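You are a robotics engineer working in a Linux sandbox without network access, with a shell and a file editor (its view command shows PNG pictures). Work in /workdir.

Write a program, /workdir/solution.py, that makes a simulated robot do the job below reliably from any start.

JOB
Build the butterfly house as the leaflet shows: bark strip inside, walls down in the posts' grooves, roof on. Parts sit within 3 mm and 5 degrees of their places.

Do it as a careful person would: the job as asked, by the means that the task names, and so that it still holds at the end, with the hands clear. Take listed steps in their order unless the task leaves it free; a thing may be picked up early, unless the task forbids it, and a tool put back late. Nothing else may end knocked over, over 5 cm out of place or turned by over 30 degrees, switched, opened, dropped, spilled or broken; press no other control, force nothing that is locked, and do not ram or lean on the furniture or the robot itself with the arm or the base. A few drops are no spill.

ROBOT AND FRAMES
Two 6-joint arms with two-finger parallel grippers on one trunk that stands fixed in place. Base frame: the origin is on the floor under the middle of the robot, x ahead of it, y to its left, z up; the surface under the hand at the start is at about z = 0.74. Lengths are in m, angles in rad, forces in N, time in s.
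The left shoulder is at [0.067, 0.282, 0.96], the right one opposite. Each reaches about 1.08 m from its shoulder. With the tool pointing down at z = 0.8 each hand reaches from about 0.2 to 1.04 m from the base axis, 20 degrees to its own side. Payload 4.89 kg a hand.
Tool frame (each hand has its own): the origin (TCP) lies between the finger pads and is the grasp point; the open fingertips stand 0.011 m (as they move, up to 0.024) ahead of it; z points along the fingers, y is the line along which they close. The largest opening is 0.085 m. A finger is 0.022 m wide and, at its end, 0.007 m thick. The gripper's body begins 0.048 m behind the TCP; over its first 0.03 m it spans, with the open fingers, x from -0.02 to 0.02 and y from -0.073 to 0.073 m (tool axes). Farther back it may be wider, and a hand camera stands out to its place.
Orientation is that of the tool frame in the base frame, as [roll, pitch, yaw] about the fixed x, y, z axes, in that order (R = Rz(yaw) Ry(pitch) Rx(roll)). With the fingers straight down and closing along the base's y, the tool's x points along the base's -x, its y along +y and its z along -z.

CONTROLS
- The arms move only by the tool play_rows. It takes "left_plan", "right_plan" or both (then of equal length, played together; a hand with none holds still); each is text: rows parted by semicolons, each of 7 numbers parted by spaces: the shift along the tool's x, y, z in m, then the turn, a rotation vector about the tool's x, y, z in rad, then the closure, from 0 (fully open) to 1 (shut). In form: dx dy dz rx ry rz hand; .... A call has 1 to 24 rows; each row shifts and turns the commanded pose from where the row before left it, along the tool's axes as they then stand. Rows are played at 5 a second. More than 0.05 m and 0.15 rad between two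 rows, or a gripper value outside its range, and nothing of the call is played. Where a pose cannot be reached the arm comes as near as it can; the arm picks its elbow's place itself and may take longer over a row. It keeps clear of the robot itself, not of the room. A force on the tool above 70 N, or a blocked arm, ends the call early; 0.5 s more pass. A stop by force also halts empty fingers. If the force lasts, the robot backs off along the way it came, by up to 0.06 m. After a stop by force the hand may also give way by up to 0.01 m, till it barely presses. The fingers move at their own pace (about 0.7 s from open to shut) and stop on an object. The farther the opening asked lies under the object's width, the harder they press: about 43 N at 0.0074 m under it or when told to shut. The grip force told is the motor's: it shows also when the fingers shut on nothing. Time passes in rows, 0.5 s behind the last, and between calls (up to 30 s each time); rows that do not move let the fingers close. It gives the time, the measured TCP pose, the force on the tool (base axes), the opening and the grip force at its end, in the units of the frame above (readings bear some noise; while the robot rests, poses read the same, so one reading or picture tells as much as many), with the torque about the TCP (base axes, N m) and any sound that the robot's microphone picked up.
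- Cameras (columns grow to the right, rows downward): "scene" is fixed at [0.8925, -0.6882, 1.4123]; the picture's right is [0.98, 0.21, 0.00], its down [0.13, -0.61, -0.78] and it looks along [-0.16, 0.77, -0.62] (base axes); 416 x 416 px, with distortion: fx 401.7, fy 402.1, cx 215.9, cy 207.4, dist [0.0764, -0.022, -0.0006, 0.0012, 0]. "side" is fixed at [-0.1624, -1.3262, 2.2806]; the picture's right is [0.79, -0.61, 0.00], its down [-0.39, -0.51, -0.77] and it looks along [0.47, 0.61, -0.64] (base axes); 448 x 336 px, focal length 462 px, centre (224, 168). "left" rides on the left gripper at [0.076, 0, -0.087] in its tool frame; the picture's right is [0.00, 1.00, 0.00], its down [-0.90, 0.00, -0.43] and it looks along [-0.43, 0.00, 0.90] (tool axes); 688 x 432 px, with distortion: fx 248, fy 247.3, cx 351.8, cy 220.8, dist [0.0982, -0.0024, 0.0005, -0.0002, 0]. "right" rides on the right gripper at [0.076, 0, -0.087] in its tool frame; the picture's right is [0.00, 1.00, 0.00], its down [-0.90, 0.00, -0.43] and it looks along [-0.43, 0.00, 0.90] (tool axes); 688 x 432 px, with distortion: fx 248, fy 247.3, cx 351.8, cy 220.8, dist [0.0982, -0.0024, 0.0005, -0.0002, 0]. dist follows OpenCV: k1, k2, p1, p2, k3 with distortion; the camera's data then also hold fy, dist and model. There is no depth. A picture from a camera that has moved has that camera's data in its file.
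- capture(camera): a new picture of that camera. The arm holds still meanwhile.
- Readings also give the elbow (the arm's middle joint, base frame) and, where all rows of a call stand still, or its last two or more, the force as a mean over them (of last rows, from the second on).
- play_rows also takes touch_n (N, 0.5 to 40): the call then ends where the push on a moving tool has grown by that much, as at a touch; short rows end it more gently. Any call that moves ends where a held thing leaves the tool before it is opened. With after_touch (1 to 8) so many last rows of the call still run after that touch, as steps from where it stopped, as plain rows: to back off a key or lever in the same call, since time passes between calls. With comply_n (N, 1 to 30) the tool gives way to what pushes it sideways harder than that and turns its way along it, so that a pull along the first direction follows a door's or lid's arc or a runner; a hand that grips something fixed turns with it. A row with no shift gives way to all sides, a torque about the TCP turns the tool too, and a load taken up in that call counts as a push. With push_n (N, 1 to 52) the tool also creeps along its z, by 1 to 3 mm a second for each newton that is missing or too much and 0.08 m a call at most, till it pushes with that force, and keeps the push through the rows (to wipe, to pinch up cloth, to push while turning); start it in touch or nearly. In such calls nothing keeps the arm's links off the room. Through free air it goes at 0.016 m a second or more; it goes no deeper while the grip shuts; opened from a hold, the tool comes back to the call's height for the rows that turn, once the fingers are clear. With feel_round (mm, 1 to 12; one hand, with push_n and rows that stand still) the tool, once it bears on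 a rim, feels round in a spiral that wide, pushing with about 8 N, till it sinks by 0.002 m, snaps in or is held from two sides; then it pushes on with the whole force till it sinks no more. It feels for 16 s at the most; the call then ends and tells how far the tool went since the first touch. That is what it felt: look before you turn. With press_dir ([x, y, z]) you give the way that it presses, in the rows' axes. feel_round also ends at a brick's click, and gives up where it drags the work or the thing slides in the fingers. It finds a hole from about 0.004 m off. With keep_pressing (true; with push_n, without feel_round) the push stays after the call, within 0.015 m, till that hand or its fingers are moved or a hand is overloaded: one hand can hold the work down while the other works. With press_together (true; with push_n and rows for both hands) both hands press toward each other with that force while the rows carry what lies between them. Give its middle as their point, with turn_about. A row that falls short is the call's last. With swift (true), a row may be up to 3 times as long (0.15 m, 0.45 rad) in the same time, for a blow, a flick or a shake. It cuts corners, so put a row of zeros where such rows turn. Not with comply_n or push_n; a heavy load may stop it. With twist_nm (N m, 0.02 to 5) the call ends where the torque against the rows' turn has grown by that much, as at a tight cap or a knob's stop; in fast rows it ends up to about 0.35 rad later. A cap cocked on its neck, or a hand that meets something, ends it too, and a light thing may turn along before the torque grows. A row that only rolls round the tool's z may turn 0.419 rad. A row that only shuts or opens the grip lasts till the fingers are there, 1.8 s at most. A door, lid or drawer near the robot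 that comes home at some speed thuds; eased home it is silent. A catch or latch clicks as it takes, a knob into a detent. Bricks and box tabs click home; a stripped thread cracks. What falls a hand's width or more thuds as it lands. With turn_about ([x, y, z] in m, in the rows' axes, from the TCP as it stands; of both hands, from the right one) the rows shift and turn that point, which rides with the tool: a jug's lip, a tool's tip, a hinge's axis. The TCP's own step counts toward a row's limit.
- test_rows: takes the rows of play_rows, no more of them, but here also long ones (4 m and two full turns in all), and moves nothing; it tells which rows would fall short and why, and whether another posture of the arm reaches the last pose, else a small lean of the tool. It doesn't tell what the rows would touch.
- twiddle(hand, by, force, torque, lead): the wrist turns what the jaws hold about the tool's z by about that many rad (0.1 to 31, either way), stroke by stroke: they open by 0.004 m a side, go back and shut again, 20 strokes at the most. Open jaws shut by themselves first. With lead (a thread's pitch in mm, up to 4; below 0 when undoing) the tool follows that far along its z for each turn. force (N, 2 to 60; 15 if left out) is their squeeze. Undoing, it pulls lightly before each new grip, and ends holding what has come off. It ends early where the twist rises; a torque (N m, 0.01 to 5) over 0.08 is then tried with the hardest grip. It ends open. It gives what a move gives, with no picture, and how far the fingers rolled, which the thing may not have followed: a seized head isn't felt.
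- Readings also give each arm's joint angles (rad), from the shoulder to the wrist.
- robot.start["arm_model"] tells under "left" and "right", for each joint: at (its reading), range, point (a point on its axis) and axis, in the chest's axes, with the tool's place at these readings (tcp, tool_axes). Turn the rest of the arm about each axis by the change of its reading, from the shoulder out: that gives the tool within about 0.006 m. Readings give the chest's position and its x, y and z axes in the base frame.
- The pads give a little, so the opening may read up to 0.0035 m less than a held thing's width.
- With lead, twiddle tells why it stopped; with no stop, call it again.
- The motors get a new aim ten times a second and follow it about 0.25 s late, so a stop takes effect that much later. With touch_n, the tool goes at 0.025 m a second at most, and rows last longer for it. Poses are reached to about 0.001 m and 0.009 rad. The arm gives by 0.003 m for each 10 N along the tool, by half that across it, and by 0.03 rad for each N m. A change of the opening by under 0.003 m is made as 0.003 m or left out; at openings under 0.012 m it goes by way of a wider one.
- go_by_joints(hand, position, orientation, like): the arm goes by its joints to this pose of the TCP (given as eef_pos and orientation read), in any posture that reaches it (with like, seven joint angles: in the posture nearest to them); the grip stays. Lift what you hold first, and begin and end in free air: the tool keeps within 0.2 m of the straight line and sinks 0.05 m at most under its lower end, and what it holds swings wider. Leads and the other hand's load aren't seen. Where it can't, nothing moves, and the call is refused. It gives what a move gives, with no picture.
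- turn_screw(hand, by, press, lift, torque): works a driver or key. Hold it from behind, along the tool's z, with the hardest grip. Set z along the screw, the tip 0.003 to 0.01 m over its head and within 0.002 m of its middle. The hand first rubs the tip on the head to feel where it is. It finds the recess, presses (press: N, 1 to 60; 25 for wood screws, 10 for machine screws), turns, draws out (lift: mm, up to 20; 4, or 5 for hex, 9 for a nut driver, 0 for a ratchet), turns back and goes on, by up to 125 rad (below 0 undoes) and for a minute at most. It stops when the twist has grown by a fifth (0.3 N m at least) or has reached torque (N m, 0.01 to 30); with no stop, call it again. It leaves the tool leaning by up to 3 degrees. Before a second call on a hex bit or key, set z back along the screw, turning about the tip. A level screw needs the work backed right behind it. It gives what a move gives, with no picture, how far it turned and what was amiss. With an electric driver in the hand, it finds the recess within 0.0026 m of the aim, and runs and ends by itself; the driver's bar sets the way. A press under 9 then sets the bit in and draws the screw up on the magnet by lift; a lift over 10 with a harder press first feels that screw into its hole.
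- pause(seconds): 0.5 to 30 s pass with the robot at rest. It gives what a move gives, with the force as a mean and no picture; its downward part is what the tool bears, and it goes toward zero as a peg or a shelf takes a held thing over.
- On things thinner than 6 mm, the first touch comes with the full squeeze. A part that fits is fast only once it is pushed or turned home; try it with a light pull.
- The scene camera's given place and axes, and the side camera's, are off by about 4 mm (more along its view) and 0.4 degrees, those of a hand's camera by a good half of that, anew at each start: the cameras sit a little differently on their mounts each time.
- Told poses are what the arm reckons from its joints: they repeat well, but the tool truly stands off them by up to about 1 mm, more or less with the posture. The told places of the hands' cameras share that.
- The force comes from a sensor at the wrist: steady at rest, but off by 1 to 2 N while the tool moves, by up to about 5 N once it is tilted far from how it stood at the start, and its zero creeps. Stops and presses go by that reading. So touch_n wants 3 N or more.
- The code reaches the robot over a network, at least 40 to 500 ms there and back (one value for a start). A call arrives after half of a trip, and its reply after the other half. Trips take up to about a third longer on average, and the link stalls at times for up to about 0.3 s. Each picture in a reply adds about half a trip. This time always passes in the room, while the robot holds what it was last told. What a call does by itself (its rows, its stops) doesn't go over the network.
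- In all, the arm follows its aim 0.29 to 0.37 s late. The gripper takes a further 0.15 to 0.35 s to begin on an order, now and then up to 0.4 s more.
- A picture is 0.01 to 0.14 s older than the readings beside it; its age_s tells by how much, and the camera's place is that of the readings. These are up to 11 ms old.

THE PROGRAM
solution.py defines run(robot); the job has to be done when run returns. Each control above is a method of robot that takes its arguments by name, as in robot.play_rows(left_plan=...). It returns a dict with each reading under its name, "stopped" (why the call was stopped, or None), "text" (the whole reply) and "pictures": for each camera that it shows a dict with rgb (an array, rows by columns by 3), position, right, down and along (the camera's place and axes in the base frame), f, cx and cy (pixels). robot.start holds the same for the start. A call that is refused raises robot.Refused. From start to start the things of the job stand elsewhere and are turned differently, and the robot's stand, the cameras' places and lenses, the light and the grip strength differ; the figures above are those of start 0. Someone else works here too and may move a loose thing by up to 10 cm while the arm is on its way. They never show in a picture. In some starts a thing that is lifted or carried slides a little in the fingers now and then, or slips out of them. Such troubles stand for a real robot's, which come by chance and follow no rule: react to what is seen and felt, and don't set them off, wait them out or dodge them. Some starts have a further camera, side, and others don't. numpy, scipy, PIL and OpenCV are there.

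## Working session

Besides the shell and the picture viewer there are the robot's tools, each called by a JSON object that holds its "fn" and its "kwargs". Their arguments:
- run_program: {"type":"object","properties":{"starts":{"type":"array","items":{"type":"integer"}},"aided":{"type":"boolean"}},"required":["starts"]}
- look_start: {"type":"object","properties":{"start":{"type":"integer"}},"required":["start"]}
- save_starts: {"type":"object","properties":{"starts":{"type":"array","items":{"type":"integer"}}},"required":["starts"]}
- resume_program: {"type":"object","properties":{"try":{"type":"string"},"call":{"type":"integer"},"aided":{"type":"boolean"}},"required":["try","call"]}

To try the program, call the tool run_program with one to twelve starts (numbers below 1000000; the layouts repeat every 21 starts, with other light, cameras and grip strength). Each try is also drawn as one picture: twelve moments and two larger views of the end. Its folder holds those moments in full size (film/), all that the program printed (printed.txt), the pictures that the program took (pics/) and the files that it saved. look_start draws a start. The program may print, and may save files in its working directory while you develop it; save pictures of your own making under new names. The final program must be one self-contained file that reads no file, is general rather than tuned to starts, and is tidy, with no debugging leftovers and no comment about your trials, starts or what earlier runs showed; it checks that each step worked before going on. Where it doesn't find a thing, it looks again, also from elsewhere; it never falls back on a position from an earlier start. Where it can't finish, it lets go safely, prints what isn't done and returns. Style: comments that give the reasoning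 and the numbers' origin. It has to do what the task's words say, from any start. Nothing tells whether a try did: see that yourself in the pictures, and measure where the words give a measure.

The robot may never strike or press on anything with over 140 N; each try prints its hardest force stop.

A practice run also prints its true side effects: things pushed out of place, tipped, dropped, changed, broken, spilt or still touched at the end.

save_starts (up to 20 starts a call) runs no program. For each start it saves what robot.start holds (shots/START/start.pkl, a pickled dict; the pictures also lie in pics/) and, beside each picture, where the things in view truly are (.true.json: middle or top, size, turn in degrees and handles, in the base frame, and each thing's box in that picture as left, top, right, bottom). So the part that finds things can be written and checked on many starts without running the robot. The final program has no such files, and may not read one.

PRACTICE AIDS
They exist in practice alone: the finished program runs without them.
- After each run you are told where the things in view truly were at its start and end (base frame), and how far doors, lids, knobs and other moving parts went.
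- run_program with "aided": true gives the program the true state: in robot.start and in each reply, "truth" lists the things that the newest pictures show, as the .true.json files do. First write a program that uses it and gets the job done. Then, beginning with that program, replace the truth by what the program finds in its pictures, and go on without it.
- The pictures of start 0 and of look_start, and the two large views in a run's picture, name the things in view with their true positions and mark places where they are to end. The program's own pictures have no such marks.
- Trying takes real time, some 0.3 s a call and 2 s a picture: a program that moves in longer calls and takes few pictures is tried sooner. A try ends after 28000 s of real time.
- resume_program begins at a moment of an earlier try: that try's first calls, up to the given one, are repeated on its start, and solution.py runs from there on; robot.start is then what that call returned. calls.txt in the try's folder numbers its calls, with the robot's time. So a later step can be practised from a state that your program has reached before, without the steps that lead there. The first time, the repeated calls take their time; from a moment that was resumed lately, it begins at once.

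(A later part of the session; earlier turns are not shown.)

View /workdir/tmp/a.png

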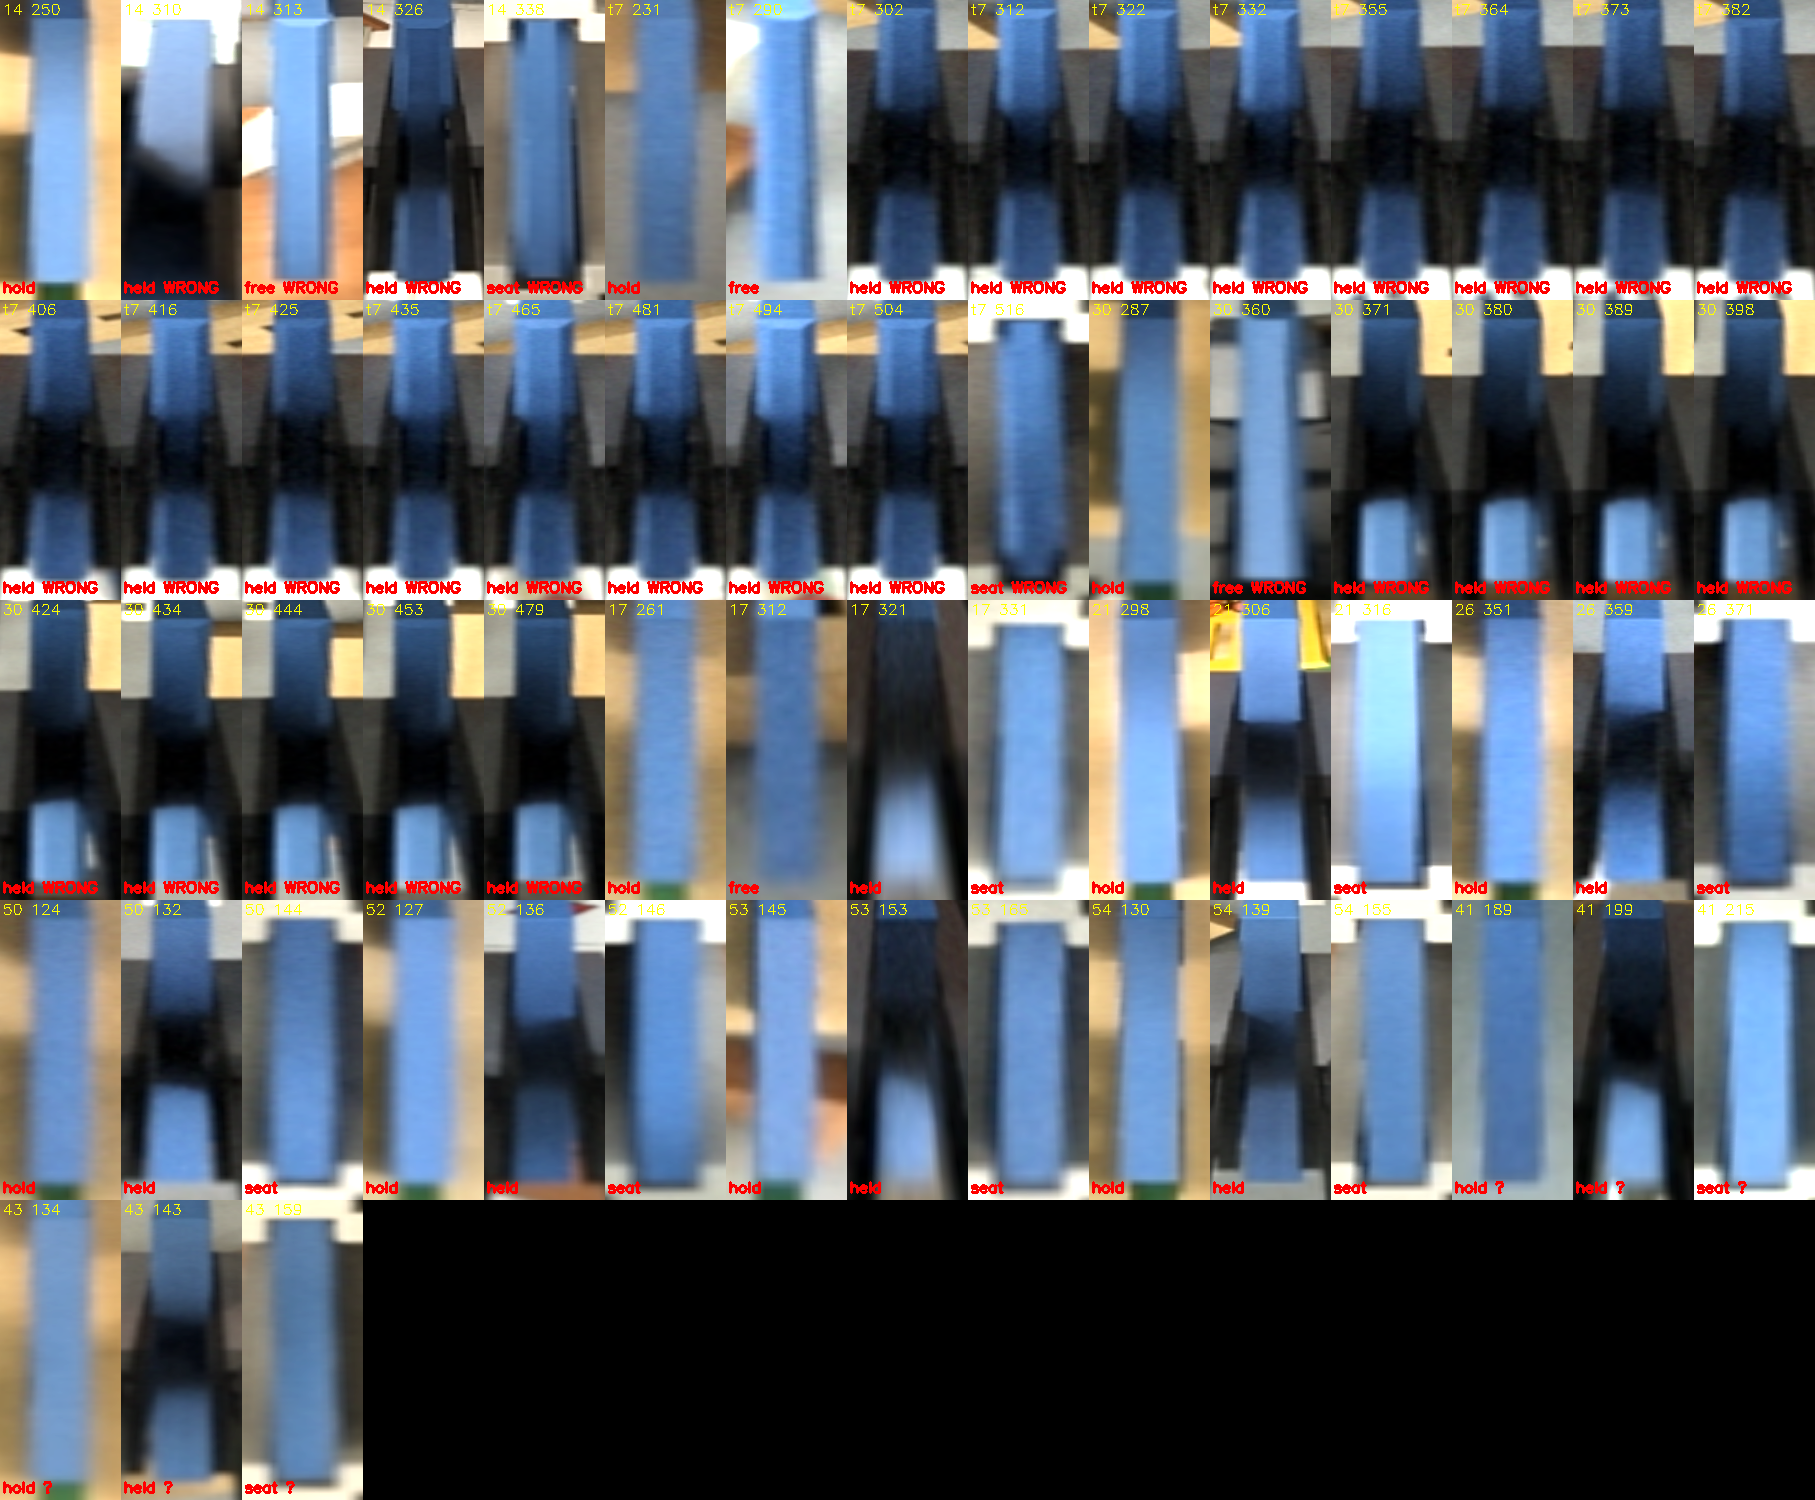

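```bash
cd /workdir; wc -l src/*; cat dev/build.sh; cat src/a_head.py src/b_parts.py
```

```text
   141 src/a_head.py
   144 src/b_parts.py
   101 src/c_kin.py
   393 src/d_plan.py
   408 src/e_vision.py
   123 src/f_arm.py
   115 src/f_insert.py
   513 src/g_job.py
  1938 total
#!/bin/bash
cd /workdir; cat src/[a-z]_*.py > solution.py; [ "$1" = final ] || cat dev/rec.py >> solution.py; python -m py_compile solution.py && wc -l solution.py
"""Build the butterfly house with two arms and their hand cameras.

The order is the leaflet's: the bark strip into the floor board's slot, four posts with
their grooves facing each other, the blue wall, the two green ones, the yellow one, the roof.

Every part is handled in the same way. It is found by its colour in several pictures and
located to a fraction of a millimetre by fitting its edges. A planner chooses the arm and
the slant of the grip that reach both the part and its seat without touching anything.
Over the seat one more picture shows both the seat and how the part lies in the fingers.
The fits are tighter than the arm is exact, so a part goes in tilted, one corner first.

Poses are 4 x 4 matrices in the base frame; lengths are in m and angles in rad.
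"""
import functools
import itertools

import cv2
import numpy as np
from scipy.spatial import Delaunay
from scipy.spatial.transform import Rotation

MM = 0.001
DEG = np.pi / 180
UP = np.array([0.0, 0.0, 1.0])
TABLE_Z = 0.74


class Trouble(Exception):
    """A step did not work; the text says what was seen or felt."""


# ----------------------------------------------------------------------------- geometry

def shift(x=0.0, y=0.0, z=0.0):
    pose = np.eye(4)
    pose[:3, 3] = x, y, z
    return pose


def turn(x=0.0, y=0.0, z=0.0):
    """The pose that turns by this rotation vector."""
    pose = np.eye(4)
    pose[:3, :3] = Rotation.from_rotvec([x, y, z]).as_matrix()
    return pose


def twist(six):
    return shift(*six[:3]) @ turn(*six[3:])


def untwist(pose):
    return np.r_[pose[:3, 3], Rotation.from_matrix(pose[:3, :3]).as_rotvec()]


def inv(pose):
    return np.linalg.inv(pose)


def apply(pose, points):
    return points @ pose[:3, :3].T + pose[:3, 3]


def unit(vectors):
    return vectors / np.maximum(np.linalg.norm(vectors, axis=-1, keepdims=True), 1e-12)


def best_of(options):
    """Of tuples that begin with a score, the one with the highest."""
    return max(options, key=lambda option: option[0])


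def between(a, b, step, turn_step=0.12):
    """Poses along the straight way from a (left out) to b."""
    way = b[:3, 3] - a[:3, 3]
    spin = untwist(inv(a) @ b)[3:]
    n = int(max(1, np.ceil(np.linalg.norm(way) / step), np.ceil(np.linalg.norm(spin) / turn_step)))
    return [shift(*way * i / n) @ a @ turn(*spin * i / n) for i in range(1, n + 1)]


class Boxes:
    """A set of boxes: the poses of their middles and their half sizes."""

    def __init__(self, poses, halves):
        self.poses = np.reshape(poses, (-1, 4, 4))
        self.halves = np.reshape(halves, (-1, 3))

    @staticmethod
    def spanning(*spans):
        """Boxes from (x0, x1, y0, y1, z0, z1) in mm."""
        spans = np.reshape(spans, (-1, 3, 2)) * MM
        return Boxes([shift(*s.mean(1)) for s in spans], np.ptp(spans, axis=2) / 2)

    @staticmethod
    def joined(sets):
        sets = [Boxes([], []), *sets]
        return Boxes(np.concatenate([s.poses for s in sets]),
                     np.concatenate([s.halves for s in sets]))

    def at(self, poses):
        """These boxes carried to one pose, or to each of several."""
        poses = np.reshape(poses, (-1, 1, 4, 4))
        return Boxes(poses @ self.poses, np.tile(self.halves, (len(poses), 1)))

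    def bounds(self):
        """Lower and upper corners of each box's upright bounding box."""
        reach = np.einsum('nij,nj->ni', np.abs(self.poses[:, :3, :3]), self.halves)
        return self.poses[:, :3, 3] - reach, self.poses[:, :3, 3] + reach

    def gap(self, other, far=0.03):
        """The least distance to the other boxes (by separating axes), at most far."""
        (low, high), (other_low, other_high) = self.bounds(), other.bounds()
        apart = np.maximum(low[:, None] - other_high, other_low - high[:, None]).max(2)
        i, j = np.nonzero(apart < far)
        if not len(i):
            return far
        a, b = self.poses[i, :3, :3].swapaxes(1, 2), other.poses[j, :3, :3].swapaxes(1, 2)
        crossed = np.cross(a[:, :, None], b[:, None]).reshape(-1, 9, 3)
        axes = unit(np.concatenate([a, b, crossed + 1e-6 * a[:, :1]], 1))
        offset = other.poses[j, :3, 3] - self.poses[i, :3, 3]
        gaps = (np.abs(axes @ offset[..., None]) - np.abs(axes @ a.swapaxes(1, 2)) @ self.halves[i, :, None]
                - np.abs(axes @ b.swapaxes(1, 2)) @ other.halves[j, :, None])
        return min(far, gaps.max(1).min())

    def reach(self, eye, points, grow=0.0):
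        """For each point: what share of the way from the eye to it is free of the grown boxes."""
        free = np.full(len(points), np.inf)
        for pose, half in zip(inv(self.poses), self.halves + grow):
            start = apply(pose, eye)
            free = np.minimum(free, first_hit(start, apply(pose, points) - start, half))
        return free

    def hide(self, eye, points, grow=0.0):
        return self.reach(eye, points, grow) < 1


def first_hit(start, ray, half):
    """After how many of its lengths a ray enters the box of these half sizes; inf if never."""
    ray = np.where(np.abs(ray) < 1e-9, 1e-9, ray)
    a, b = np.moveaxis((-half - start) / ray, -1, 0), np.moveaxis((half - start) / ray, -1, 0)
    enter, leave = np.maximum.reduce(np.minimum(a, b)), np.minimum.reduce(np.maximum(a, b))
    return np.where((0 < enter) & (enter < leave), enter, np.inf)

# ----------------------------------------------------------------------------- the kit

def rectangle(width, depth, x=0, y=0):
    return [(x + i * width / 2, y + j * depth / 2) for i, j in ((-1, -1), (1, -1), (1, 1), (-1, 1))]


def prism(outline, bottom, top):
    """The edges of an upright prism (outline anticlockwise, mm): ends, and both faces' normals."""
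    corners = np.c_[outline, np.zeros(len(outline))] * MM
    ahead = np.roll(corners, -1, 0)
    sides = unit(np.cross(ahead - corners, UP))
    low, high = bottom * MM * UP, top * MM * UP
    edges = []
    for a, b, side, before in zip(corners, ahead, sides, np.roll(sides, 1, 0)):
        edges += [(a + high, b + high, UP, side), (a + low, b + low, -UP, side),
                  (a + low, a + high, before, side)]
    return edges


def rim(outline, height):
    """The edges of a hole's mouth in a top face."""
    return [(a, b, UP, UP) for a, b, _, _ in prism(outline, 0, height)[::3]]


class Kind:
    """The shape of one kind of part. Its frame has z up and the origin under its middle.

    The first of its solids is its body. holds are the ways to grip it, each as (turn about z in
    degrees, width between the pads, height of the TCP, cost); peg is the size of its foot, and
    weight is in N, as the wrist reads it.
    """

    def __init__(self, solids, edges, symmetry, holds=(), peg=None, weight=0.6):
        self.solids = Boxes.spanning(*solids)
        self.turns = [turn(z=2 * np.pi * k / symmetry) for k in range(symmetry)]
        self.body, self.half = self.solids.poses[0], self.solids.halves[0]
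        self.upside_down = self.body @ turn(y=np.pi) @ inv(self.body)
        self.holds, self.peg, self.weight = holds, peg, weight
        # Short edges get the denser samples: they alone fix a slim part along its length.
        # None lies right at an end, where other edges meet it.
        samples = []
        for a, b, one, other in edges:
            length = np.linalg.norm(b - a)
            count = round(2.2 * np.sqrt(length / MM))
            for s in np.linspace(1.2 * MM, length - 1.2 * MM, count):
                samples.append((a + (b - a) * s / length, (b - a) / count, one, other))
        self.points, self.steps, self.face_a, self.face_b = np.swapaxes(samples, 0, 1)
        self.crisp = np.abs((self.face_a * self.face_b).sum(1) - 0.5) > 0.49  # square edges and rims


# All sizes are in mm, measured on the kit. Holes and slots are 15 deep and leave about 0.3 a
# side; the grooves, in a post's +x and +y faces, are 7.2 wide for walls of 6.
CORNER = 45 * MM
POST_OUTLINE = [(-12, -12), (12, -12), (12, -3.6), (5, -3.6), (5, 3.6), (12, 3.6),
                (12, 12), (3.6, 12), (3.6, 5), (-3.6, 5), (-3.6, 12), (-12, 12)]
BARK_RIDGES = [(-14, -7), (14, -7), (20, -5.7), (20, 5.7), (14, 7), (-14, 7), (-20, 5.7), (-20, -5.7)]
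BOARD = Kind([(-75, 75, -75, 75, 0, 20)],
             prism(rectangle(150, 150), 0, 20) + rim(rectangle(33.6, 10), 20)
             + [edge for x, y in rectangle(90, 90) for edge in rim(rectangle(15.6, 15.6, x, y), 20)], 2)
POST_HOLDER = Kind([(-140, 140, -35, 35, 0, 30)], prism(rectangle(280, 70), 0, 30), 2)
WALL_HOLDER = Kind([(-115, 115, -75, 75, 0, 30)], prism(rectangle(230, 150), 0, 30), 2)
# The pads reach 24 mm beyond the TCP, so each grip covers the top 20 to 30 mm of its part.
BARK = Kind([(-20, 20, -6, 6, 15, 105), (-16.5, 16.5, -4.7, 4.7, 0, 15)],
            prism(BARK_RIDGES, 20, 102)[2::3] + prism(rectangle(40, 11.6), 15, 105)[::3]
            + prism(rectangle(33, 9.4), 0, 15)[1::3], 2,
            [(0, 12, 98, 0), (180, 12, 98, 0), (90, 40, 96, 1.5), (270, 40, 96, 1.5)], peg=(33, 9.4))
POST = Kind([(-12, 12, -12, 12, 15, 135), (-7.5, 7.5, -7.5, 7.5, 0, 15)], prism(POST_OUTLINE, 15, 135), 1,
            [(about, 24, 127, 0) for about in range(0, 360, 90)], peg=(15, 15))
# A wall that faces the arm from far off can only be reached by its two ends.
WALL = Kind([(-39.5, 39.5, -3, 3, 0, 119)], prism(rectangle(79, 6), 0, 119), 2,
            [(0, 6, 118, 0), (180, 6, 118, 0), (90, 79, 111, 6), (270, 79, 111, 6)])
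# The roof: eaves, plug, two steps that enclose the pyramid, and the round knob.
ROOF = Kind([(-72, 72, -72, 72, 12, 18), (-41, 41, -41, 41, 0, 12), (-50, 50, -50, 50, 18, 33),
             (-28, 28, -28, 28, 33, 45), (-11, 11, -11, 11, 45, 77)], prism(rectangle(144, 144), 12, 18), 4,
            [(about, 23.7, 80, 0) for about in range(0, 360, 15)], weight=2.4)
LEAFLET = Kind([(-210, 210, 0, 8, 0, 300)], prism(rectangle(420, 8, 0, 4), 0, 300), 1)
LEAFLET_REST = shift(z=5 * MM) @ turn(x=-30 * DEG)
# What tells apart the poses of a part that have the same outline, by the part's colour. Each
# mark is a point, a point near it that looks different, and the way from which both are seen.
MARKS = {
    'orange': [((x, 0, 20), (x, 15, 20), UP) for x in (-12, 12)],  # the board's slot
    'white': [((8.5, 0, 135), (0, 0, 135), UP), ((0, 8.5, 135), (0, 0, 135), UP)]  # a post's grooves
    + [((12, 0, z), (12, aside, z), (1, 0, 0)) for z, aside in ((45, 8), (105, -8))]
    + [((0, 12, z), (aside, 12, z), (0, 1, 0)) for z, aside in ((45, 8), (105, -8))]
    + [((7.5 * x, 7.5 * y, 7), (7.5 * x, 7.5 * y, -9), (x, y, 0))  # and its peg
       for x, y in ((1, 0), (0, 1), (-1, 0), (0, -1))],
    'brown': [((x * 19, y * 5, 6), (x * 10, y * 5, 6), (0, y, 0)) for x, y in rectangle(2, 2)],  # shoulders
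    'green': [((x * 14, y * 3, 87), (0, y * 3, 87), (0, y, 0)) for x, y in rectangle(2, 2)],  # slots' ends
    'yellow': [((x * 9.5, y * 3, 40), (x * 31, y * 3, 40), (0, y, 0)) for x, y in rectangle(2, 2)],  # wings
    'red': [((0, 0, 77), (x * 50, y * 50, 26), UP) for x, y in rectangle(2, 2)],  # the knob
}
POSTS_IN_HOLDER = [shift(x * MM, 0, 15 * MM) for x in (-115, -60, -5, 50)]
WALL_REST = shift(z=8 * MM)  # in a slot of their holder
QUARTER_TURNS = [turn(z=k * np.pi / 2) for k in range(4)]
# Seats in the board's frame. Turned like this, a post's grooves face both its neighbours.
BARK_SEATS = [shift(z=5 * MM)]
POST_SEATS = [spin @ shift(-CORNER, -CORNER, 5 * MM) for spin in QUARTER_TURNS]
ALONG_SLOT = [spin @ shift(0, -CORNER, 20 * MM) for spin in QUARTER_TURNS[0::2]]
ACROSS_SLOT = [spin @ shift(0, -CORNER, 20 * MM) for spin in QUARTER_TURNS[1::2]]
ROOF_SEATS = [shift(z=128 * MM)]  # the eaves lie on the posts, 140 over the table


class Part:
    """One thing on the table. While it stands in a base (a holder or the board) it goes with it.

    place is its pose, taken in the frame of its base if it has one; None if it isn't known.
    """

    def __init__(self, name, kind, colour, seats=(), place=None, base=None):
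        self.name, self.kind, self.colour, self.seats = name, kind, colour, seats
        self.place, self.base = place, base
        self.taken_from, self.tries = None, 0

    @property
    def pose(self):
        if self.base is None:
            return self.place
        return None if self.base.pose is None else self.base.pose @ self.place

    @pose.setter
    def pose(self, pose):
        if pose is None:
            self.base = None
        self.place = pose if self.base is None else inv(self.base.pose) @ pose

    def at(self, pose):
        """Put it there, in the mind."""
        self.pose = pose
        return self

    def stand_in(self, base):
        pose, self.base = self.pose, base
        self.pose = pose

    def ghost(self, pose):
        return Part(self.name, self.kind, self.colour, place=pose)

    def middle(self):
        return (self.pose @ self.kind.body)[:3, 3]

    def boxes(self):
        return self.kind.solids.at(self.pose)
```

```bash
cd /workdir; cat src/g_job.py
```

```text
# ----------------------------------------------------------------------------- the job

# Shares of a thing's edges (and, in a search, of its colour) that have to be found. A part gives
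# over 0.5 from close by and over 0.6 in a search, a wrong place 0.42 at the most. The big things
# are unmistakable; they show less, being half hidden or seen before the cameras are calibrated.
SEEN, FOUND, SURE, BIG_SEEN = 0.42, 0.52, 0.6, 0.33
BASE_FOUND = 0.26  # the board gives 0.3 with the whole house on it, a wrong place 0.2
ON_TABLE = (3 * MM, 3 * MM, 0.7 * MM, 0, 0, 3 * DEG)  # in z it is the arm's own error
ANYHOW = (2 * MM,) * 3 + (2 * DEG,) * 3
# Poses of the left hand (x, y, z, turn, slant), mirrored for the right one. In the survey, the
# three turns at one place are what tells the camera's seat on its mount.
SURVEY = np.array([(0.72, 0.45, 1.10, 0, 12), (0.75, 0.08, 1.10, 0, 12),
                   (0.80, 0.22, 1.02, 100, 0), (0.80, 0.22, 1.02, -10, 0), (0.80, 0.22, 1.02, -120, 0)])
ELSEWHERE = np.array([(0, 0, 0, 0, 0), (0.07, 0.1, 0, 25, 5), (-0.1, -0.08, 0, -25, 5)])
PARKED, WAITING = (0.45, 0.55, 1.08, 17, 0), (0.75, 0.45, 1.08, 17, 10)  # a full hand waits over the table
MOST_TRIES = 16  # for one part; each fall takes two or three


def station(arm, x, y, z, about, slant):
    side = np.sign(arm.linkage.shoulder[1])
    return shift(x, y * side, z) @ turn(z=about * side * DEG) @ turn(y=-slant * DEG) @ HAND_DOWN


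def in_seat(part, seat, height):
    """Whether a part is seen in this seat, and no higher than this. The seat leaves it next to no
    play sideways, so the limits there only have to tell in from out."""
    x, y, z = part.middle() - part.ghost(seat).middle()
    angle = min(np.linalg.norm(untwist(inv(seat @ spin) @ part.pose)[3:]) for spin in part.kind.turns)
    return np.hypot(x, y) < 4 * MM and z < height and angle < 7 * DEG


class Job:
    def __init__(self, robot):
        self.robot, self.arms = robot, [Arm(robot, 'left'), Arm(robot, 'right')]
        self.board = Part('floor board', BOARD, 'orange')
        self.post_holder = Part('post holder', POST_HOLDER, 'tan')
        self.wall_holder = Part('wall holder', WALL_HOLDER, 'tan')
        self.leaflet = Part('leaflet', LEAFLET, 'white')
        self.bark = Part('bark strip', BARK, 'brown', BARK_SEATS)
        self.posts = [Part(f'post {n}', POST, 'white', POST_SEATS, place, self.post_holder)
                      for n, place in enumerate(POSTS_IN_HOLDER, 1)]
        blue, yellow = (Part(f'{colour} wall', WALL, colour, ALONG_SLOT) for colour in ('blue', 'yellow'))
        greens = [Part(f'green wall {n}', WALL, 'green', ACROSS_SLOT) for n in (1, 2)]
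        self.walls = [blue, *greens, yellow]
        self.roof = Part('roof', ROOF, 'red', ROOF_SEATS)
        self.steps = [[self.bark], self.posts, [blue], greens, [yellow], [self.roof]]
        self.parts = sum(self.steps, [])
        self.part = self.bark  # the one being worked on
        self.tours, self.calibrated, self.in_doubt = 0, False, True

    def things(self, *without):
        everything = [self.board, self.post_holder, self.wall_holder, self.leaflet, *self.parts]
        return [thing for thing in everything if thing.pose is not None and thing not in without]

    def with_load(self, base):
        return [base] + [part for part in self.parts if part.base is base]

    def unseated(self):
        return [part for part in self.parts if part.base is not self.board]

    def free_seats(self, part):
        taken = [other.place[:3, 3] for other in self.parts if other.base is self.board]
        return [seat for seat in part.seats if not any(np.allclose(seat[:3, 3], place) for place in taken)]

    def other(self, arm):
        return self.arms[arm is self.arms[0]]

    # -- moving about

    def route(self, arm, goal):
        held = [each.part for each in self.arms]
        load = arm.part.kind.solids.at(inv(arm.grip.pose)) if arm.part else None
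        planner = Planner(arm.linkage, self.things(*held), self.other(arm).boxes())
        return planner.route(arm.aim, goal, arm.opening, load) if arm.linkage.spare(goal) > -5 * MM else None

    def travel(self, arm, goal):
        route = self.route(arm, goal)
        if route is None:
            raise Trouble(f'the {arm.side} hand has no free way')
        if not arm.glide(route):
            raise Trouble(f'the {arm.side} hand was stopped on its way')

    def park(self, arm):
        goal = station(arm, *(WAITING if arm.part else PARKED))
        if np.linalg.norm(arm.pose[:3, 3] - goal[:3, 3]) > 0.02:
            self.travel(arm, goal)

    # -- looking

    def look(self, arm):
        shot = self.robot.capture(camera=arm.side)['pictures'][arm.side]
        return Picture(shot, arm, Boxes.joined([each.hand() for each in self.arms]))

    def tour(self, views):
        """A picture from each of these (arm, pose) that there is a way to."""
        pictures = []
        for arm, pose in sorted(views, key=lambda view: view[0].side):
            self.park(self.other(arm))
            if self.route(arm, pose) is not None:
                self.travel(arm, pose)
                pictures.append(self.look(arm))
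        if len(pictures) < 2:
            raise Trouble('there is no way to a view')
        return pictures

    def confirm(self, pictures, parts, spread, least=SEEN, frame=None):
        """Refine the pose of a part and its load. False, and no change, if too little of it shows there."""
        before = parts[0].pose
        support = fit(pictures, parts, self.things(), spread, frame)
        note(parts[0].name[:7], support, before, parts[0].pose)
        if support < least:
            parts[0].pose = before
        return support >= least

    def find_base(self, pictures, base):
        """Find the board or a holder, unless it still is where it was. What stands in it hides
        much of its colour, but adds edges, and the walls in it can be searched for as well."""
        group, before = self.with_load(base), base.pose
        if before is not None and self.confirm(pictures, group, ON_TABLE, FOUND):
            return

        def tried(colour_score, pose):
            base.pose = pose
            support = fit(pictures, group, self.things(), (6 * MM, 6 * MM, 0, 0, 0, 3 * DEG))
            score = (colour_score + support) / 2
            return score + 0.025 * marks_seen(pictures, base, self.things()), score, colour_score, base.pose

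        others = self.things(*group)
        guesses = locate(pictures, base.ghost(None), others, np.eye(4), count=4)
        for wall in (part for part in group if part.kind is WALL):
            guesses += [(0, pose @ spin @ inv(wall.place)) for spin, (_, pose) in itertools.product(
                WALL.turns, locate(pictures, wall.ghost(None), others, shift(z=wall.place[2, 3]), count=2))]
        *_, colour_score, pose = best_of(tried(*guess) for guess in guesses)
        spins = QUARTER_TURNS if base is self.board else base.kind.turns
        _, score, _, base.pose = best_of(tried(colour_score, pose @ spin) for spin in spins)
        note('%s %.2f' % (base.name, score))
        if score < BASE_FOUND:
            base.pose = before
            raise Trouble(f'the {base.name} is not to be seen')

    def first_survey(self, pictures):
        """Find the parts as they are laid out, and calibrate the cameras on them."""
        for part in (self.roof, self.bark, *self.walls):
            part.pose = None
        if find_standing(pictures, self.roof, self.things()) < BIG_SEEN:
            self.roof.pose = None
        for base in (self.board, self.wall_holder, self.post_holder):
            self.find_base(pictures, base)
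        calibrate(pictures, self.things(*self.posts), self.things())
        for part in (self.bark, *self.walls):
            if find_standing(pictures, part, self.things(), WALL_REST if part.kind is WALL else np.eye(4)) < FOUND:
                part.pose = None
            elif part.kind is WALL:
                part.stand_in(self.wall_holder)
        calibrate(pictures, self.things(*self.posts), self.things())
        for square in (self.board, *self.posts):
            turn_to_marks(pictures, square, self.things())
        self.calibrated = True

    def survey(self):
        """Look over the table, each time from somewhat elsewhere, and find what isn't where it was."""
        stations = SURVEY + ELSEWHERE[self.tours % len(ELSEWHERE)]
        self.tours += 1
        free = [arm for arm in self.arms if not arm.part]
        note('\nsurvey')
        pictures = self.tour([(arm, station(arm, *place)) for arm in free for place in stations])
        if len(free) < 2:  # a part is waiting in the other hand, and only its seat is in doubt
            return self.find_base(pictures + self.look_around(self.board, 0.15), self.board)
        if self.calibrated:
            for base in (self.board, self.wall_holder, self.post_holder):
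                self.find_base(pictures, base)
        else:
            self.first_survey(pictures)
        # The leaflet is only an obstacle, and one that most ways don't come near.
        if self.leaflet.pose is None and find_standing(pictures, self.leaflet, self.things(), LEAFLET_REST) < 0.4:
            self.leaflet.pose = None
        for part in self.unseated():
            if part.pose is not None and fit(pictures, [part.ghost(part.pose)], self.things(part), ANYHOW) < SEEN:
                note('missing ' + part.name)
                part.pose = None
        for part in self.unseated():
            if part.pose is None:
                self.find_stray(pictures, part)

    def look_around(self, part, over=0.0):
        """Four close pictures of a part, from well apart, that show as much of it as may be.
        The hands head for a point this far over its middle."""
        others = Boxes.joined([thing.boxes() for thing in self.things(part)])
        views = [(arm, pose) for arm in self.arms if not arm.part
                 for pose in Planner(arm.linkage, self.things()).views(part.middle() + over * UP)]
        if not views:
            return []
        eyes = np.array([apply(pose, CAMERA) for _, pose in views])
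        points = apply(part.pose, part.kind.points[::5])
        worth = [np.mean(~others.hide(eye, points)) for eye in eyes] / np.linalg.norm(eyes - part.middle(), axis=1)
        chosen = []
        for _ in range(4):
            chosen.append(views[worth.argmax()])
            worth *= np.minimum(1, np.linalg.norm(eyes - eyes[worth.argmax()], axis=1) / 0.25)
        return self.tour(chosen)

    def find_stray(self, pictures, part):
        """Find a part that fell or was moved. It may also have dropped back, or into a seat."""
        seats = self.free_seats(part)
        guesses = [self.board.pose @ seat for seat in seats] + ([] if part.taken_from is None else [part.taken_from])
        guesses = [pose for pose in guesses if fit(pictures, [part.ghost(pose)], self.things(), ON_TABLE) > FOUND]
        note('\nstray %s guesses %d' % (part.name, len(guesses)))
        options = [(FOUND, None)]
        for pose in guesses + [pose for _, pose in locate(pictures, part, self.things(), count=2)]:
            middle = part.at(pose).middle()
            nearest = sorted(pictures, key=lambda picture: np.linalg.norm(picture.told[:3, 3] - middle))[:3]
            score = find_loose(self.look_around(part) + nearest, part, self.things())
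            note('loose %.2f at %s up %s' % (score, np.round(part.middle(), 3), np.round(part.pose[:3, 2], 2)))
            options.append((score, part.pose))
            if score > SURE:
                break
        _, part.pose = best_of(options)
        if part.pose is None:
            part.tries += 3  # more than four searches would show nothing new
            raise Trouble(f'the {part.name} is not to be seen')
        for seat in seats:
            if in_seat(part, self.board.pose @ seat, 2.5 * MM):
                part.base, part.place = self.board, seat

    def grooves_differ(self, picture, part):
        """A lying post hides some of its faces, but a close view of its top shows both grooves.
        If they aren't where they were thought to be, its pose is mended and the plan is void."""
        return part.kind is POST and turn_to_marks([picture], part, self.things())

    def see_house(self, picture):
        if not self.confirm([picture], self.with_load(self.board), ON_TABLE, BIG_SEEN):
            raise Trouble('the house is not where it was')

    def see_held(self, arm, pictures):
        """Measure how the part lies in the fingers. The pads fix it sideways; in their plane it
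        may have slid down, or have swung as well. Such fits have to be clearly the better ones,
        and even more so one that has it risen."""
        part, before = arm.part, arm.part.pose
        swivel = (3 if part.kind is ROOF else 0.5) * DEG  # a round knob can turn between the pads
        sideways = arm.pose[:3, 1]
        down = unit(sideways[2] * sideways - UP)
        frame = shift(*arm.pose[:3, 3])
        frame[:3, :3] = np.column_stack([np.cross(sideways, down), sideways, down])
        results = []
        for slide, across, along, swing, handicap in (
                (0, 0.7, 0.7, 0.5, 0), *((slide, 1, 3, 1.5, 0.03) for slide in (4, 9, 14, 19)),
                (0, 4, 4, 4, 0.08), (8, 4, 4, 4, 0.08)):
            part.pose = shift(*slide * MM * down) @ before
            spread = (across * MM, 0.7 * MM, along * MM, 0.4 * DEG, swing * DEG, swivel)
            support = fit(pictures, [part], self.things(), spread, frame)
            risen = max(0, (apply(before @ inv(part.pose), frame[:3, 3]) - frame[:3, 3]) @ down - 2 * MM)
            results.append((support - handicap - risen / (20 * MM), part.pose))
        support, part.pose = best_of(results)
        note('held', support, frame, part.pose @ inv(before) @ frame)
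        if support < SEEN:
            part.pose = before
        arm.grip.pose = inv(part.pose) @ arm.pose

    # -- taking and letting go

    def grasp(self, arm, part, grip):
        """From the stand-off, go in and shut the jaws on the part. Gives the weight felt just before."""
        tool = part.pose @ grip.pose
        near = tool @ shift(z=-0.03)
        arm.set_jaws(grip.opening)
        arm.follow(between(arm.aim, near, 0.02) + between(near, tool, 0.005), GUARD_N)
        if np.linalg.norm(arm.pose[:3, 3] - tool[:3, 3]) > 3 * MM:
            raise Trouble(f'the hand met something on its way to the {part.name}')
        weight, tool = arm.weight(), arm.pose
        arm.set_jaws(0)
        if not -PAD_GIVE < arm.opening - grip.width < 2.5 * MM:
            raise Trouble(f'the jaws closed to {arm.opening / MM:.0f} mm on the {part.name}')
        # The pads centre and square the part; only in their own plane it stays as it stood.
        grip.pose = grip.pose @ twist(untwist(inv(part.pose @ grip.pose) @ tool) * [1, 0, 1, 0, 1, 0])
        part.stand_in(None)
        arm.part, arm.grip = part, grip
        return weight

    def take(self, part, plan):
        """Look at the part from close by, grip it and lift it free. False if the look voids the plan."""
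        arm, base = plan.arm, part.base
        self.park(self.other(arm))
        self.travel(arm, part.pose @ plan.grip.pose @ shift(z=-STAND_OFF))
        picture = self.look(arm)
        if base is self.post_holder:  # one white post shows too faintly to be sure of its lean and turn
            seen = self.confirm([picture], self.with_load(base), ON_TABLE)
        else:
            spread = (3 * MM, 3 * MM, 0.5 * MM, 0.3 * DEG, 0.3 * DEG, 3 * DEG)
            seen = self.confirm([picture], [part], spread, frame=shift(*part.middle()))
        if not seen:
            raise Trouble(f'the {part.name} is not where it was')
        if plan.grip.on_top and self.grooves_differ(picture, part):
            return False
        part.taken_from, draw = part.pose, draw_height(part, self.things())
        weight = self.grasp(arm, part, plan.grip)
        if not arm.draw(draw, weight + part.kind.weight):
            self.let_go(arm)
            raise Trouble(f'the {part.name} does not come free')
        note('w %.1f' % (-arm.force[2] - weight))
        return True

    def let_go(self, arm):
        """Open a little, draw back along the fingers, and open wide for the camera."""
        arm.part = None
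        arm.set_jaws(arm.order or min(arm.opening + SLACK + 1 * MM, OPEN))
        arm.line(arm.aim @ shift(z=-STAND_OFF))
        arm.set_jaws(OPEN)

    def hand_over(self, part, plan):
        """Pass the part to the other hand. False if it lies so differently that the plan is void."""
        giver, taker, planned = plan.arm, plan.then.arm, plan.grip.pose
        self.park(taker)
        self.travel(giver, plan.spot @ giver.grip.pose)
        pictures = [self.look(giver)]
        self.see_held(giver, pictures)
        if np.linalg.norm((inv(planned) @ giver.grip.pose)[:3, 3]) > 5 * MM:
            return False
        tool = part.pose @ plan.then.grip.pose
        self.travel(taker, tool @ shift(z=-RUN_UP))
        if not taker.line(tool @ shift(z=-STAND_OFF)):
            raise Trouble(f'the {taker.side} hand was stopped on its way')
        # The two arms reckon their places up to a millimetre apart, so the taker goes by its own view.
        picture = self.look(taker)
        if not self.confirm([picture], [part], (1.5 * MM,) * 3 + (1 * DEG,) * 3, frame=shift(*part.middle())):
            raise Trouble(f'the {part.name} does not show in the {giver.side} hand')
        void = plan.then.grip.on_top and self.grooves_differ(picture, part)
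        giver.grip.pose = inv(part.pose) @ giver.pose
        if void:
            taker.line(tool @ shift(z=-RUN_UP))
            return False
        self.grasp(taker, part, plan.then.grip)
        self.let_go(giver)
        giver.line(giver.aim @ shift(z=STAND_OFF - RUN_UP))
        return True

    def set_down(self, arm, spot):
        """Bring the held part to this pose on the table, till it touches, and let go."""
        part = arm.part
        self.park(self.other(arm))
        self.travel(arm, shift(z=0.03) @ spot @ arm.grip.pose)
        self.see_held(arm, [self.look(arm)])
        arm.line(shift(z=0.01) @ spot @ arm.grip.pose, GUARD_N)
        arm.follow(between(arm.aim, shift(z=-0.015) @ arm.aim, 1.5 * MM), TOUCH_N, free=False)
        self.let_go(arm)
        part.pose = shift(*part.pose[:2, 3] - spot[:2, 3]) @ spot
        if not self.confirm([self.look(arm)], [part], ON_TABLE):
            raise Trouble(f'the {part.name} does not stand where it was put')

    def drag(self, part, plan):
        """Press on a lying part and draw it along; the pads grip better than the table does."""
        arm, tool = plan.arm, shift(z=3 * MM) @ part.pose @ plan.grip.pose
        self.park(self.other(arm))
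        self.travel(arm, tool @ shift(z=-STAND_OFF))
        arm.set_jaws(plan.grip.width)
        if arm.line(tool, GUARD_N):
            arm.wipe([pose @ inv(part.pose) @ arm.aim for pose in plan.drag], 6)
            part.taken_from = plan.spot
        arm.line(shift(z=0.01) @ arm.aim)
        self.let_go(arm)
        part.pose = None

    # -- putting in

    def put(self, part, plan):
        arm, entry = plan.arm, plan.entry
        self.park(self.other(arm))
        self.travel(arm, self.board.pose @ plan.seat @ entry.pose(entry.hover) @ arm.grip.pose)
        for attempt in range(4):
            picture = self.look(arm)
            self.see_held(arm, [picture])
            self.see_house(picture)
            insertion = Insertion(arm, self.board.pose @ plan.seat, entry, attempt)
            if insertion.run():
                break
            note('again')
            if not insertion.back_out():
                self.let_go(arm)
                raise Trouble(f'the {part.name} is jammed')
        else:
            raise Trouble(f'the {part.name} does not go in')
        self.let_go(arm)
        picture = self.look(arm)
        part.pose = self.board.pose @ plan.seat
        self.see_house(picture)
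        part.pose = seat = self.board.pose @ plan.seat
        # One picture from above tells the height to 3 mm only; the touch at the bottom told it better.
        spread = (0.7 * MM, 0.7 * MM, 4 * MM, 0.7 * DEG, 0.7 * DEG, 1.5 * DEG)
        if not (self.confirm([picture], [part], spread) and in_seat(part, seat, 5 * MM)):
            part.pose = None
            raise Trouble(f'the {part.name} does not seem to be home')
        if self.grooves_differ(picture, part):
            raise Trouble(f'the grooves of the {part.name} face the wrong way')
        part.base, part.place = self.board, plan.seat

    # -- the whole

    def choose(self):
        """The next part, and a plan for it such that the others of its sort find seats in reach too."""
        waiting = self.unseated()
        step = [part for step in self.steps for part in step if waiting[0] in step and part in waiting]
        now = [part for part in step if part.base is None] or step  # first what is in a hand or astray
        parts = now + [part for part in waiting if part.seats is now[0].seats and part not in now]
        seats = self.free_seats(now[0])

        def errand(i, k, crowded=False):
            ghosts = [parts[i].ghost(self.board.pose @ seat) for n, seat in enumerate(seats) if n != k and crowded]
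            held = [arm.part for arm in self.arms]
            return Errand(self.arms, parts[i], seats[k], self.board, self.things(*held) + ghosts)

        pairs = list(itertools.product(range(len(parts)), range(len(seats))))
        first = {(i, k): min(errand(i, k).direct().cost, DETOUR_COST) for i, k in pairs if i < len(now)}
        later = {(i, k): min(errand(i, k, True).direct().cost, DETOUR_COST) for i, k in pairs if len(parts) > 1}
        ranking = sorted((first[i, order[i]] + sum(later[j, n] for j, n in enumerate(order) if j != i), i, order[i])
                         for order in itertools.permutations(range(len(seats))) for i in range(len(now)))
        for i, k in dict.fromkeys(rank[1:] for rank in ranking):
            plan = errand(i, k).best()
            if np.isfinite(plan.cost):
                return parts[i], plan
        plan = Plan() if any(arm.part for arm in self.arms) or now[0] is self.roof else errand(0, 0).dragged()
        if np.isinf(plan.cost):
            raise Trouble(f'no grip on the {now[0].name} is in reach')
        return now[0], plan

    def carry_out(self, part, plan):
        p = plan
        while p:
            note(f'\n{part.name} {p.arm.side} cost {p.cost:.1f} w {p.grip.width / MM:.0f} z {np.round(p.grip.pose[:3, 2], 2)} '
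                 + ('drag %s' % np.round(untwist(p.drag[-1] @ inv(part.pose))[5:].tolist() + (part.ghost(p.spot).middle()).tolist(), 3) if p.drag is not None else 'passed' if p.then else 'staged' if p.seat is None else f'{p.entry.side}'))
            p = p.then
        if plan.drag is not None:
            return self.drag(part, plan)
        if plan.arm.part is not part and not self.take(part, plan):
            return
        while plan.then:
            if not self.hand_over(part, plan):
                return
            plan = plan.then
        if plan.seat is None:
            self.set_down(plan.arm, plan.spot)
        else:
            self.put(part, plan)

    def free_hands(self):
        """Draw back the hands that hold nothing from whatever they were at."""
        for arm in self.arms:
            if not arm.part and arm.order < OPEN:
                self.let_go(arm)

    def attempt(self, step, *arguments):
        """Whether a step went through without trouble."""
        try:
            step(*arguments)
        except (Trouble, self.robot.Refused) as trouble:
            print(f'Setback: {trouble}.')
            note(f'\nTROUBLE {trouble}')
            return False
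        return True

    def advance(self):
        """Get the next part one stage nearer to its seat; survey first if anything is in doubt."""
        self.part = self.unseated()[0]
        if self.in_doubt or any(part.pose is None for part in self.unseated()):
            self.free_hands()
            self.survey()
        if self.unseated():  # the last part may have fallen right into its seat
            self.part, plan = self.choose()
            self.carry_out(self.part, plan)

    def build(self):
        """After any trouble the table is surveyed anew, and the work goes on from what is seen."""
        while self.unseated() and max(part.tries for part in self.unseated()) < MOST_TRIES:
            self.in_doubt = not self.attempt(self.advance)
            self.part.tries += 1

    def lay_down(self, arm):
        """Leave the held part on the table, turned as it is."""
        part = arm.part
        level = shift(*-part.middle() * [1, 1, 0]) @ part.pose
        level = shift(z=TABLE_Z - part.kind.solids.at(level).bounds()[0][:, 2].min()) @ level
        spots = [shift(x, y) @ level for x, y in free_spots(self.things(part))]
        if not spots:
            raise Trouble(f'there is no room for the {part.name}')
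        planner = Planner(arm.linkage, self.things(part))
        self.set_down(arm, min(spots, key=lambda spot: planner.pick_cost(spot, arm.grip)))

    def finish(self):
        """Lay down what is still in a hand, and take both hands away."""
        self.attempt(self.free_hands)
        for arm in self.arms:
            if arm.part:
                self.attempt(self.lay_down, arm)
        for arm in self.arms:
            self.attempt(self.park, arm)


def note(text, support=None, a=None, b=None):
    more = '' if support is None else ' %.2f' % support
    if a is not None:
        more += ' [' + ' '.join('%.1f' % v for v in untwist(inv(a) @ b) / ([MM] * 3 + [DEG] * 3)) + ']'
    NOTE(text + more)


def NOTE(text):
    print(text, end='; ')


def run(robot):
    job = Job(robot)
    job.build()
    job.finish()
    left = ', '.join(part.name for part in job.unseated())
    print(f'Not done, still to go in: {left}.' if left else 'The butterfly house is built.')
```

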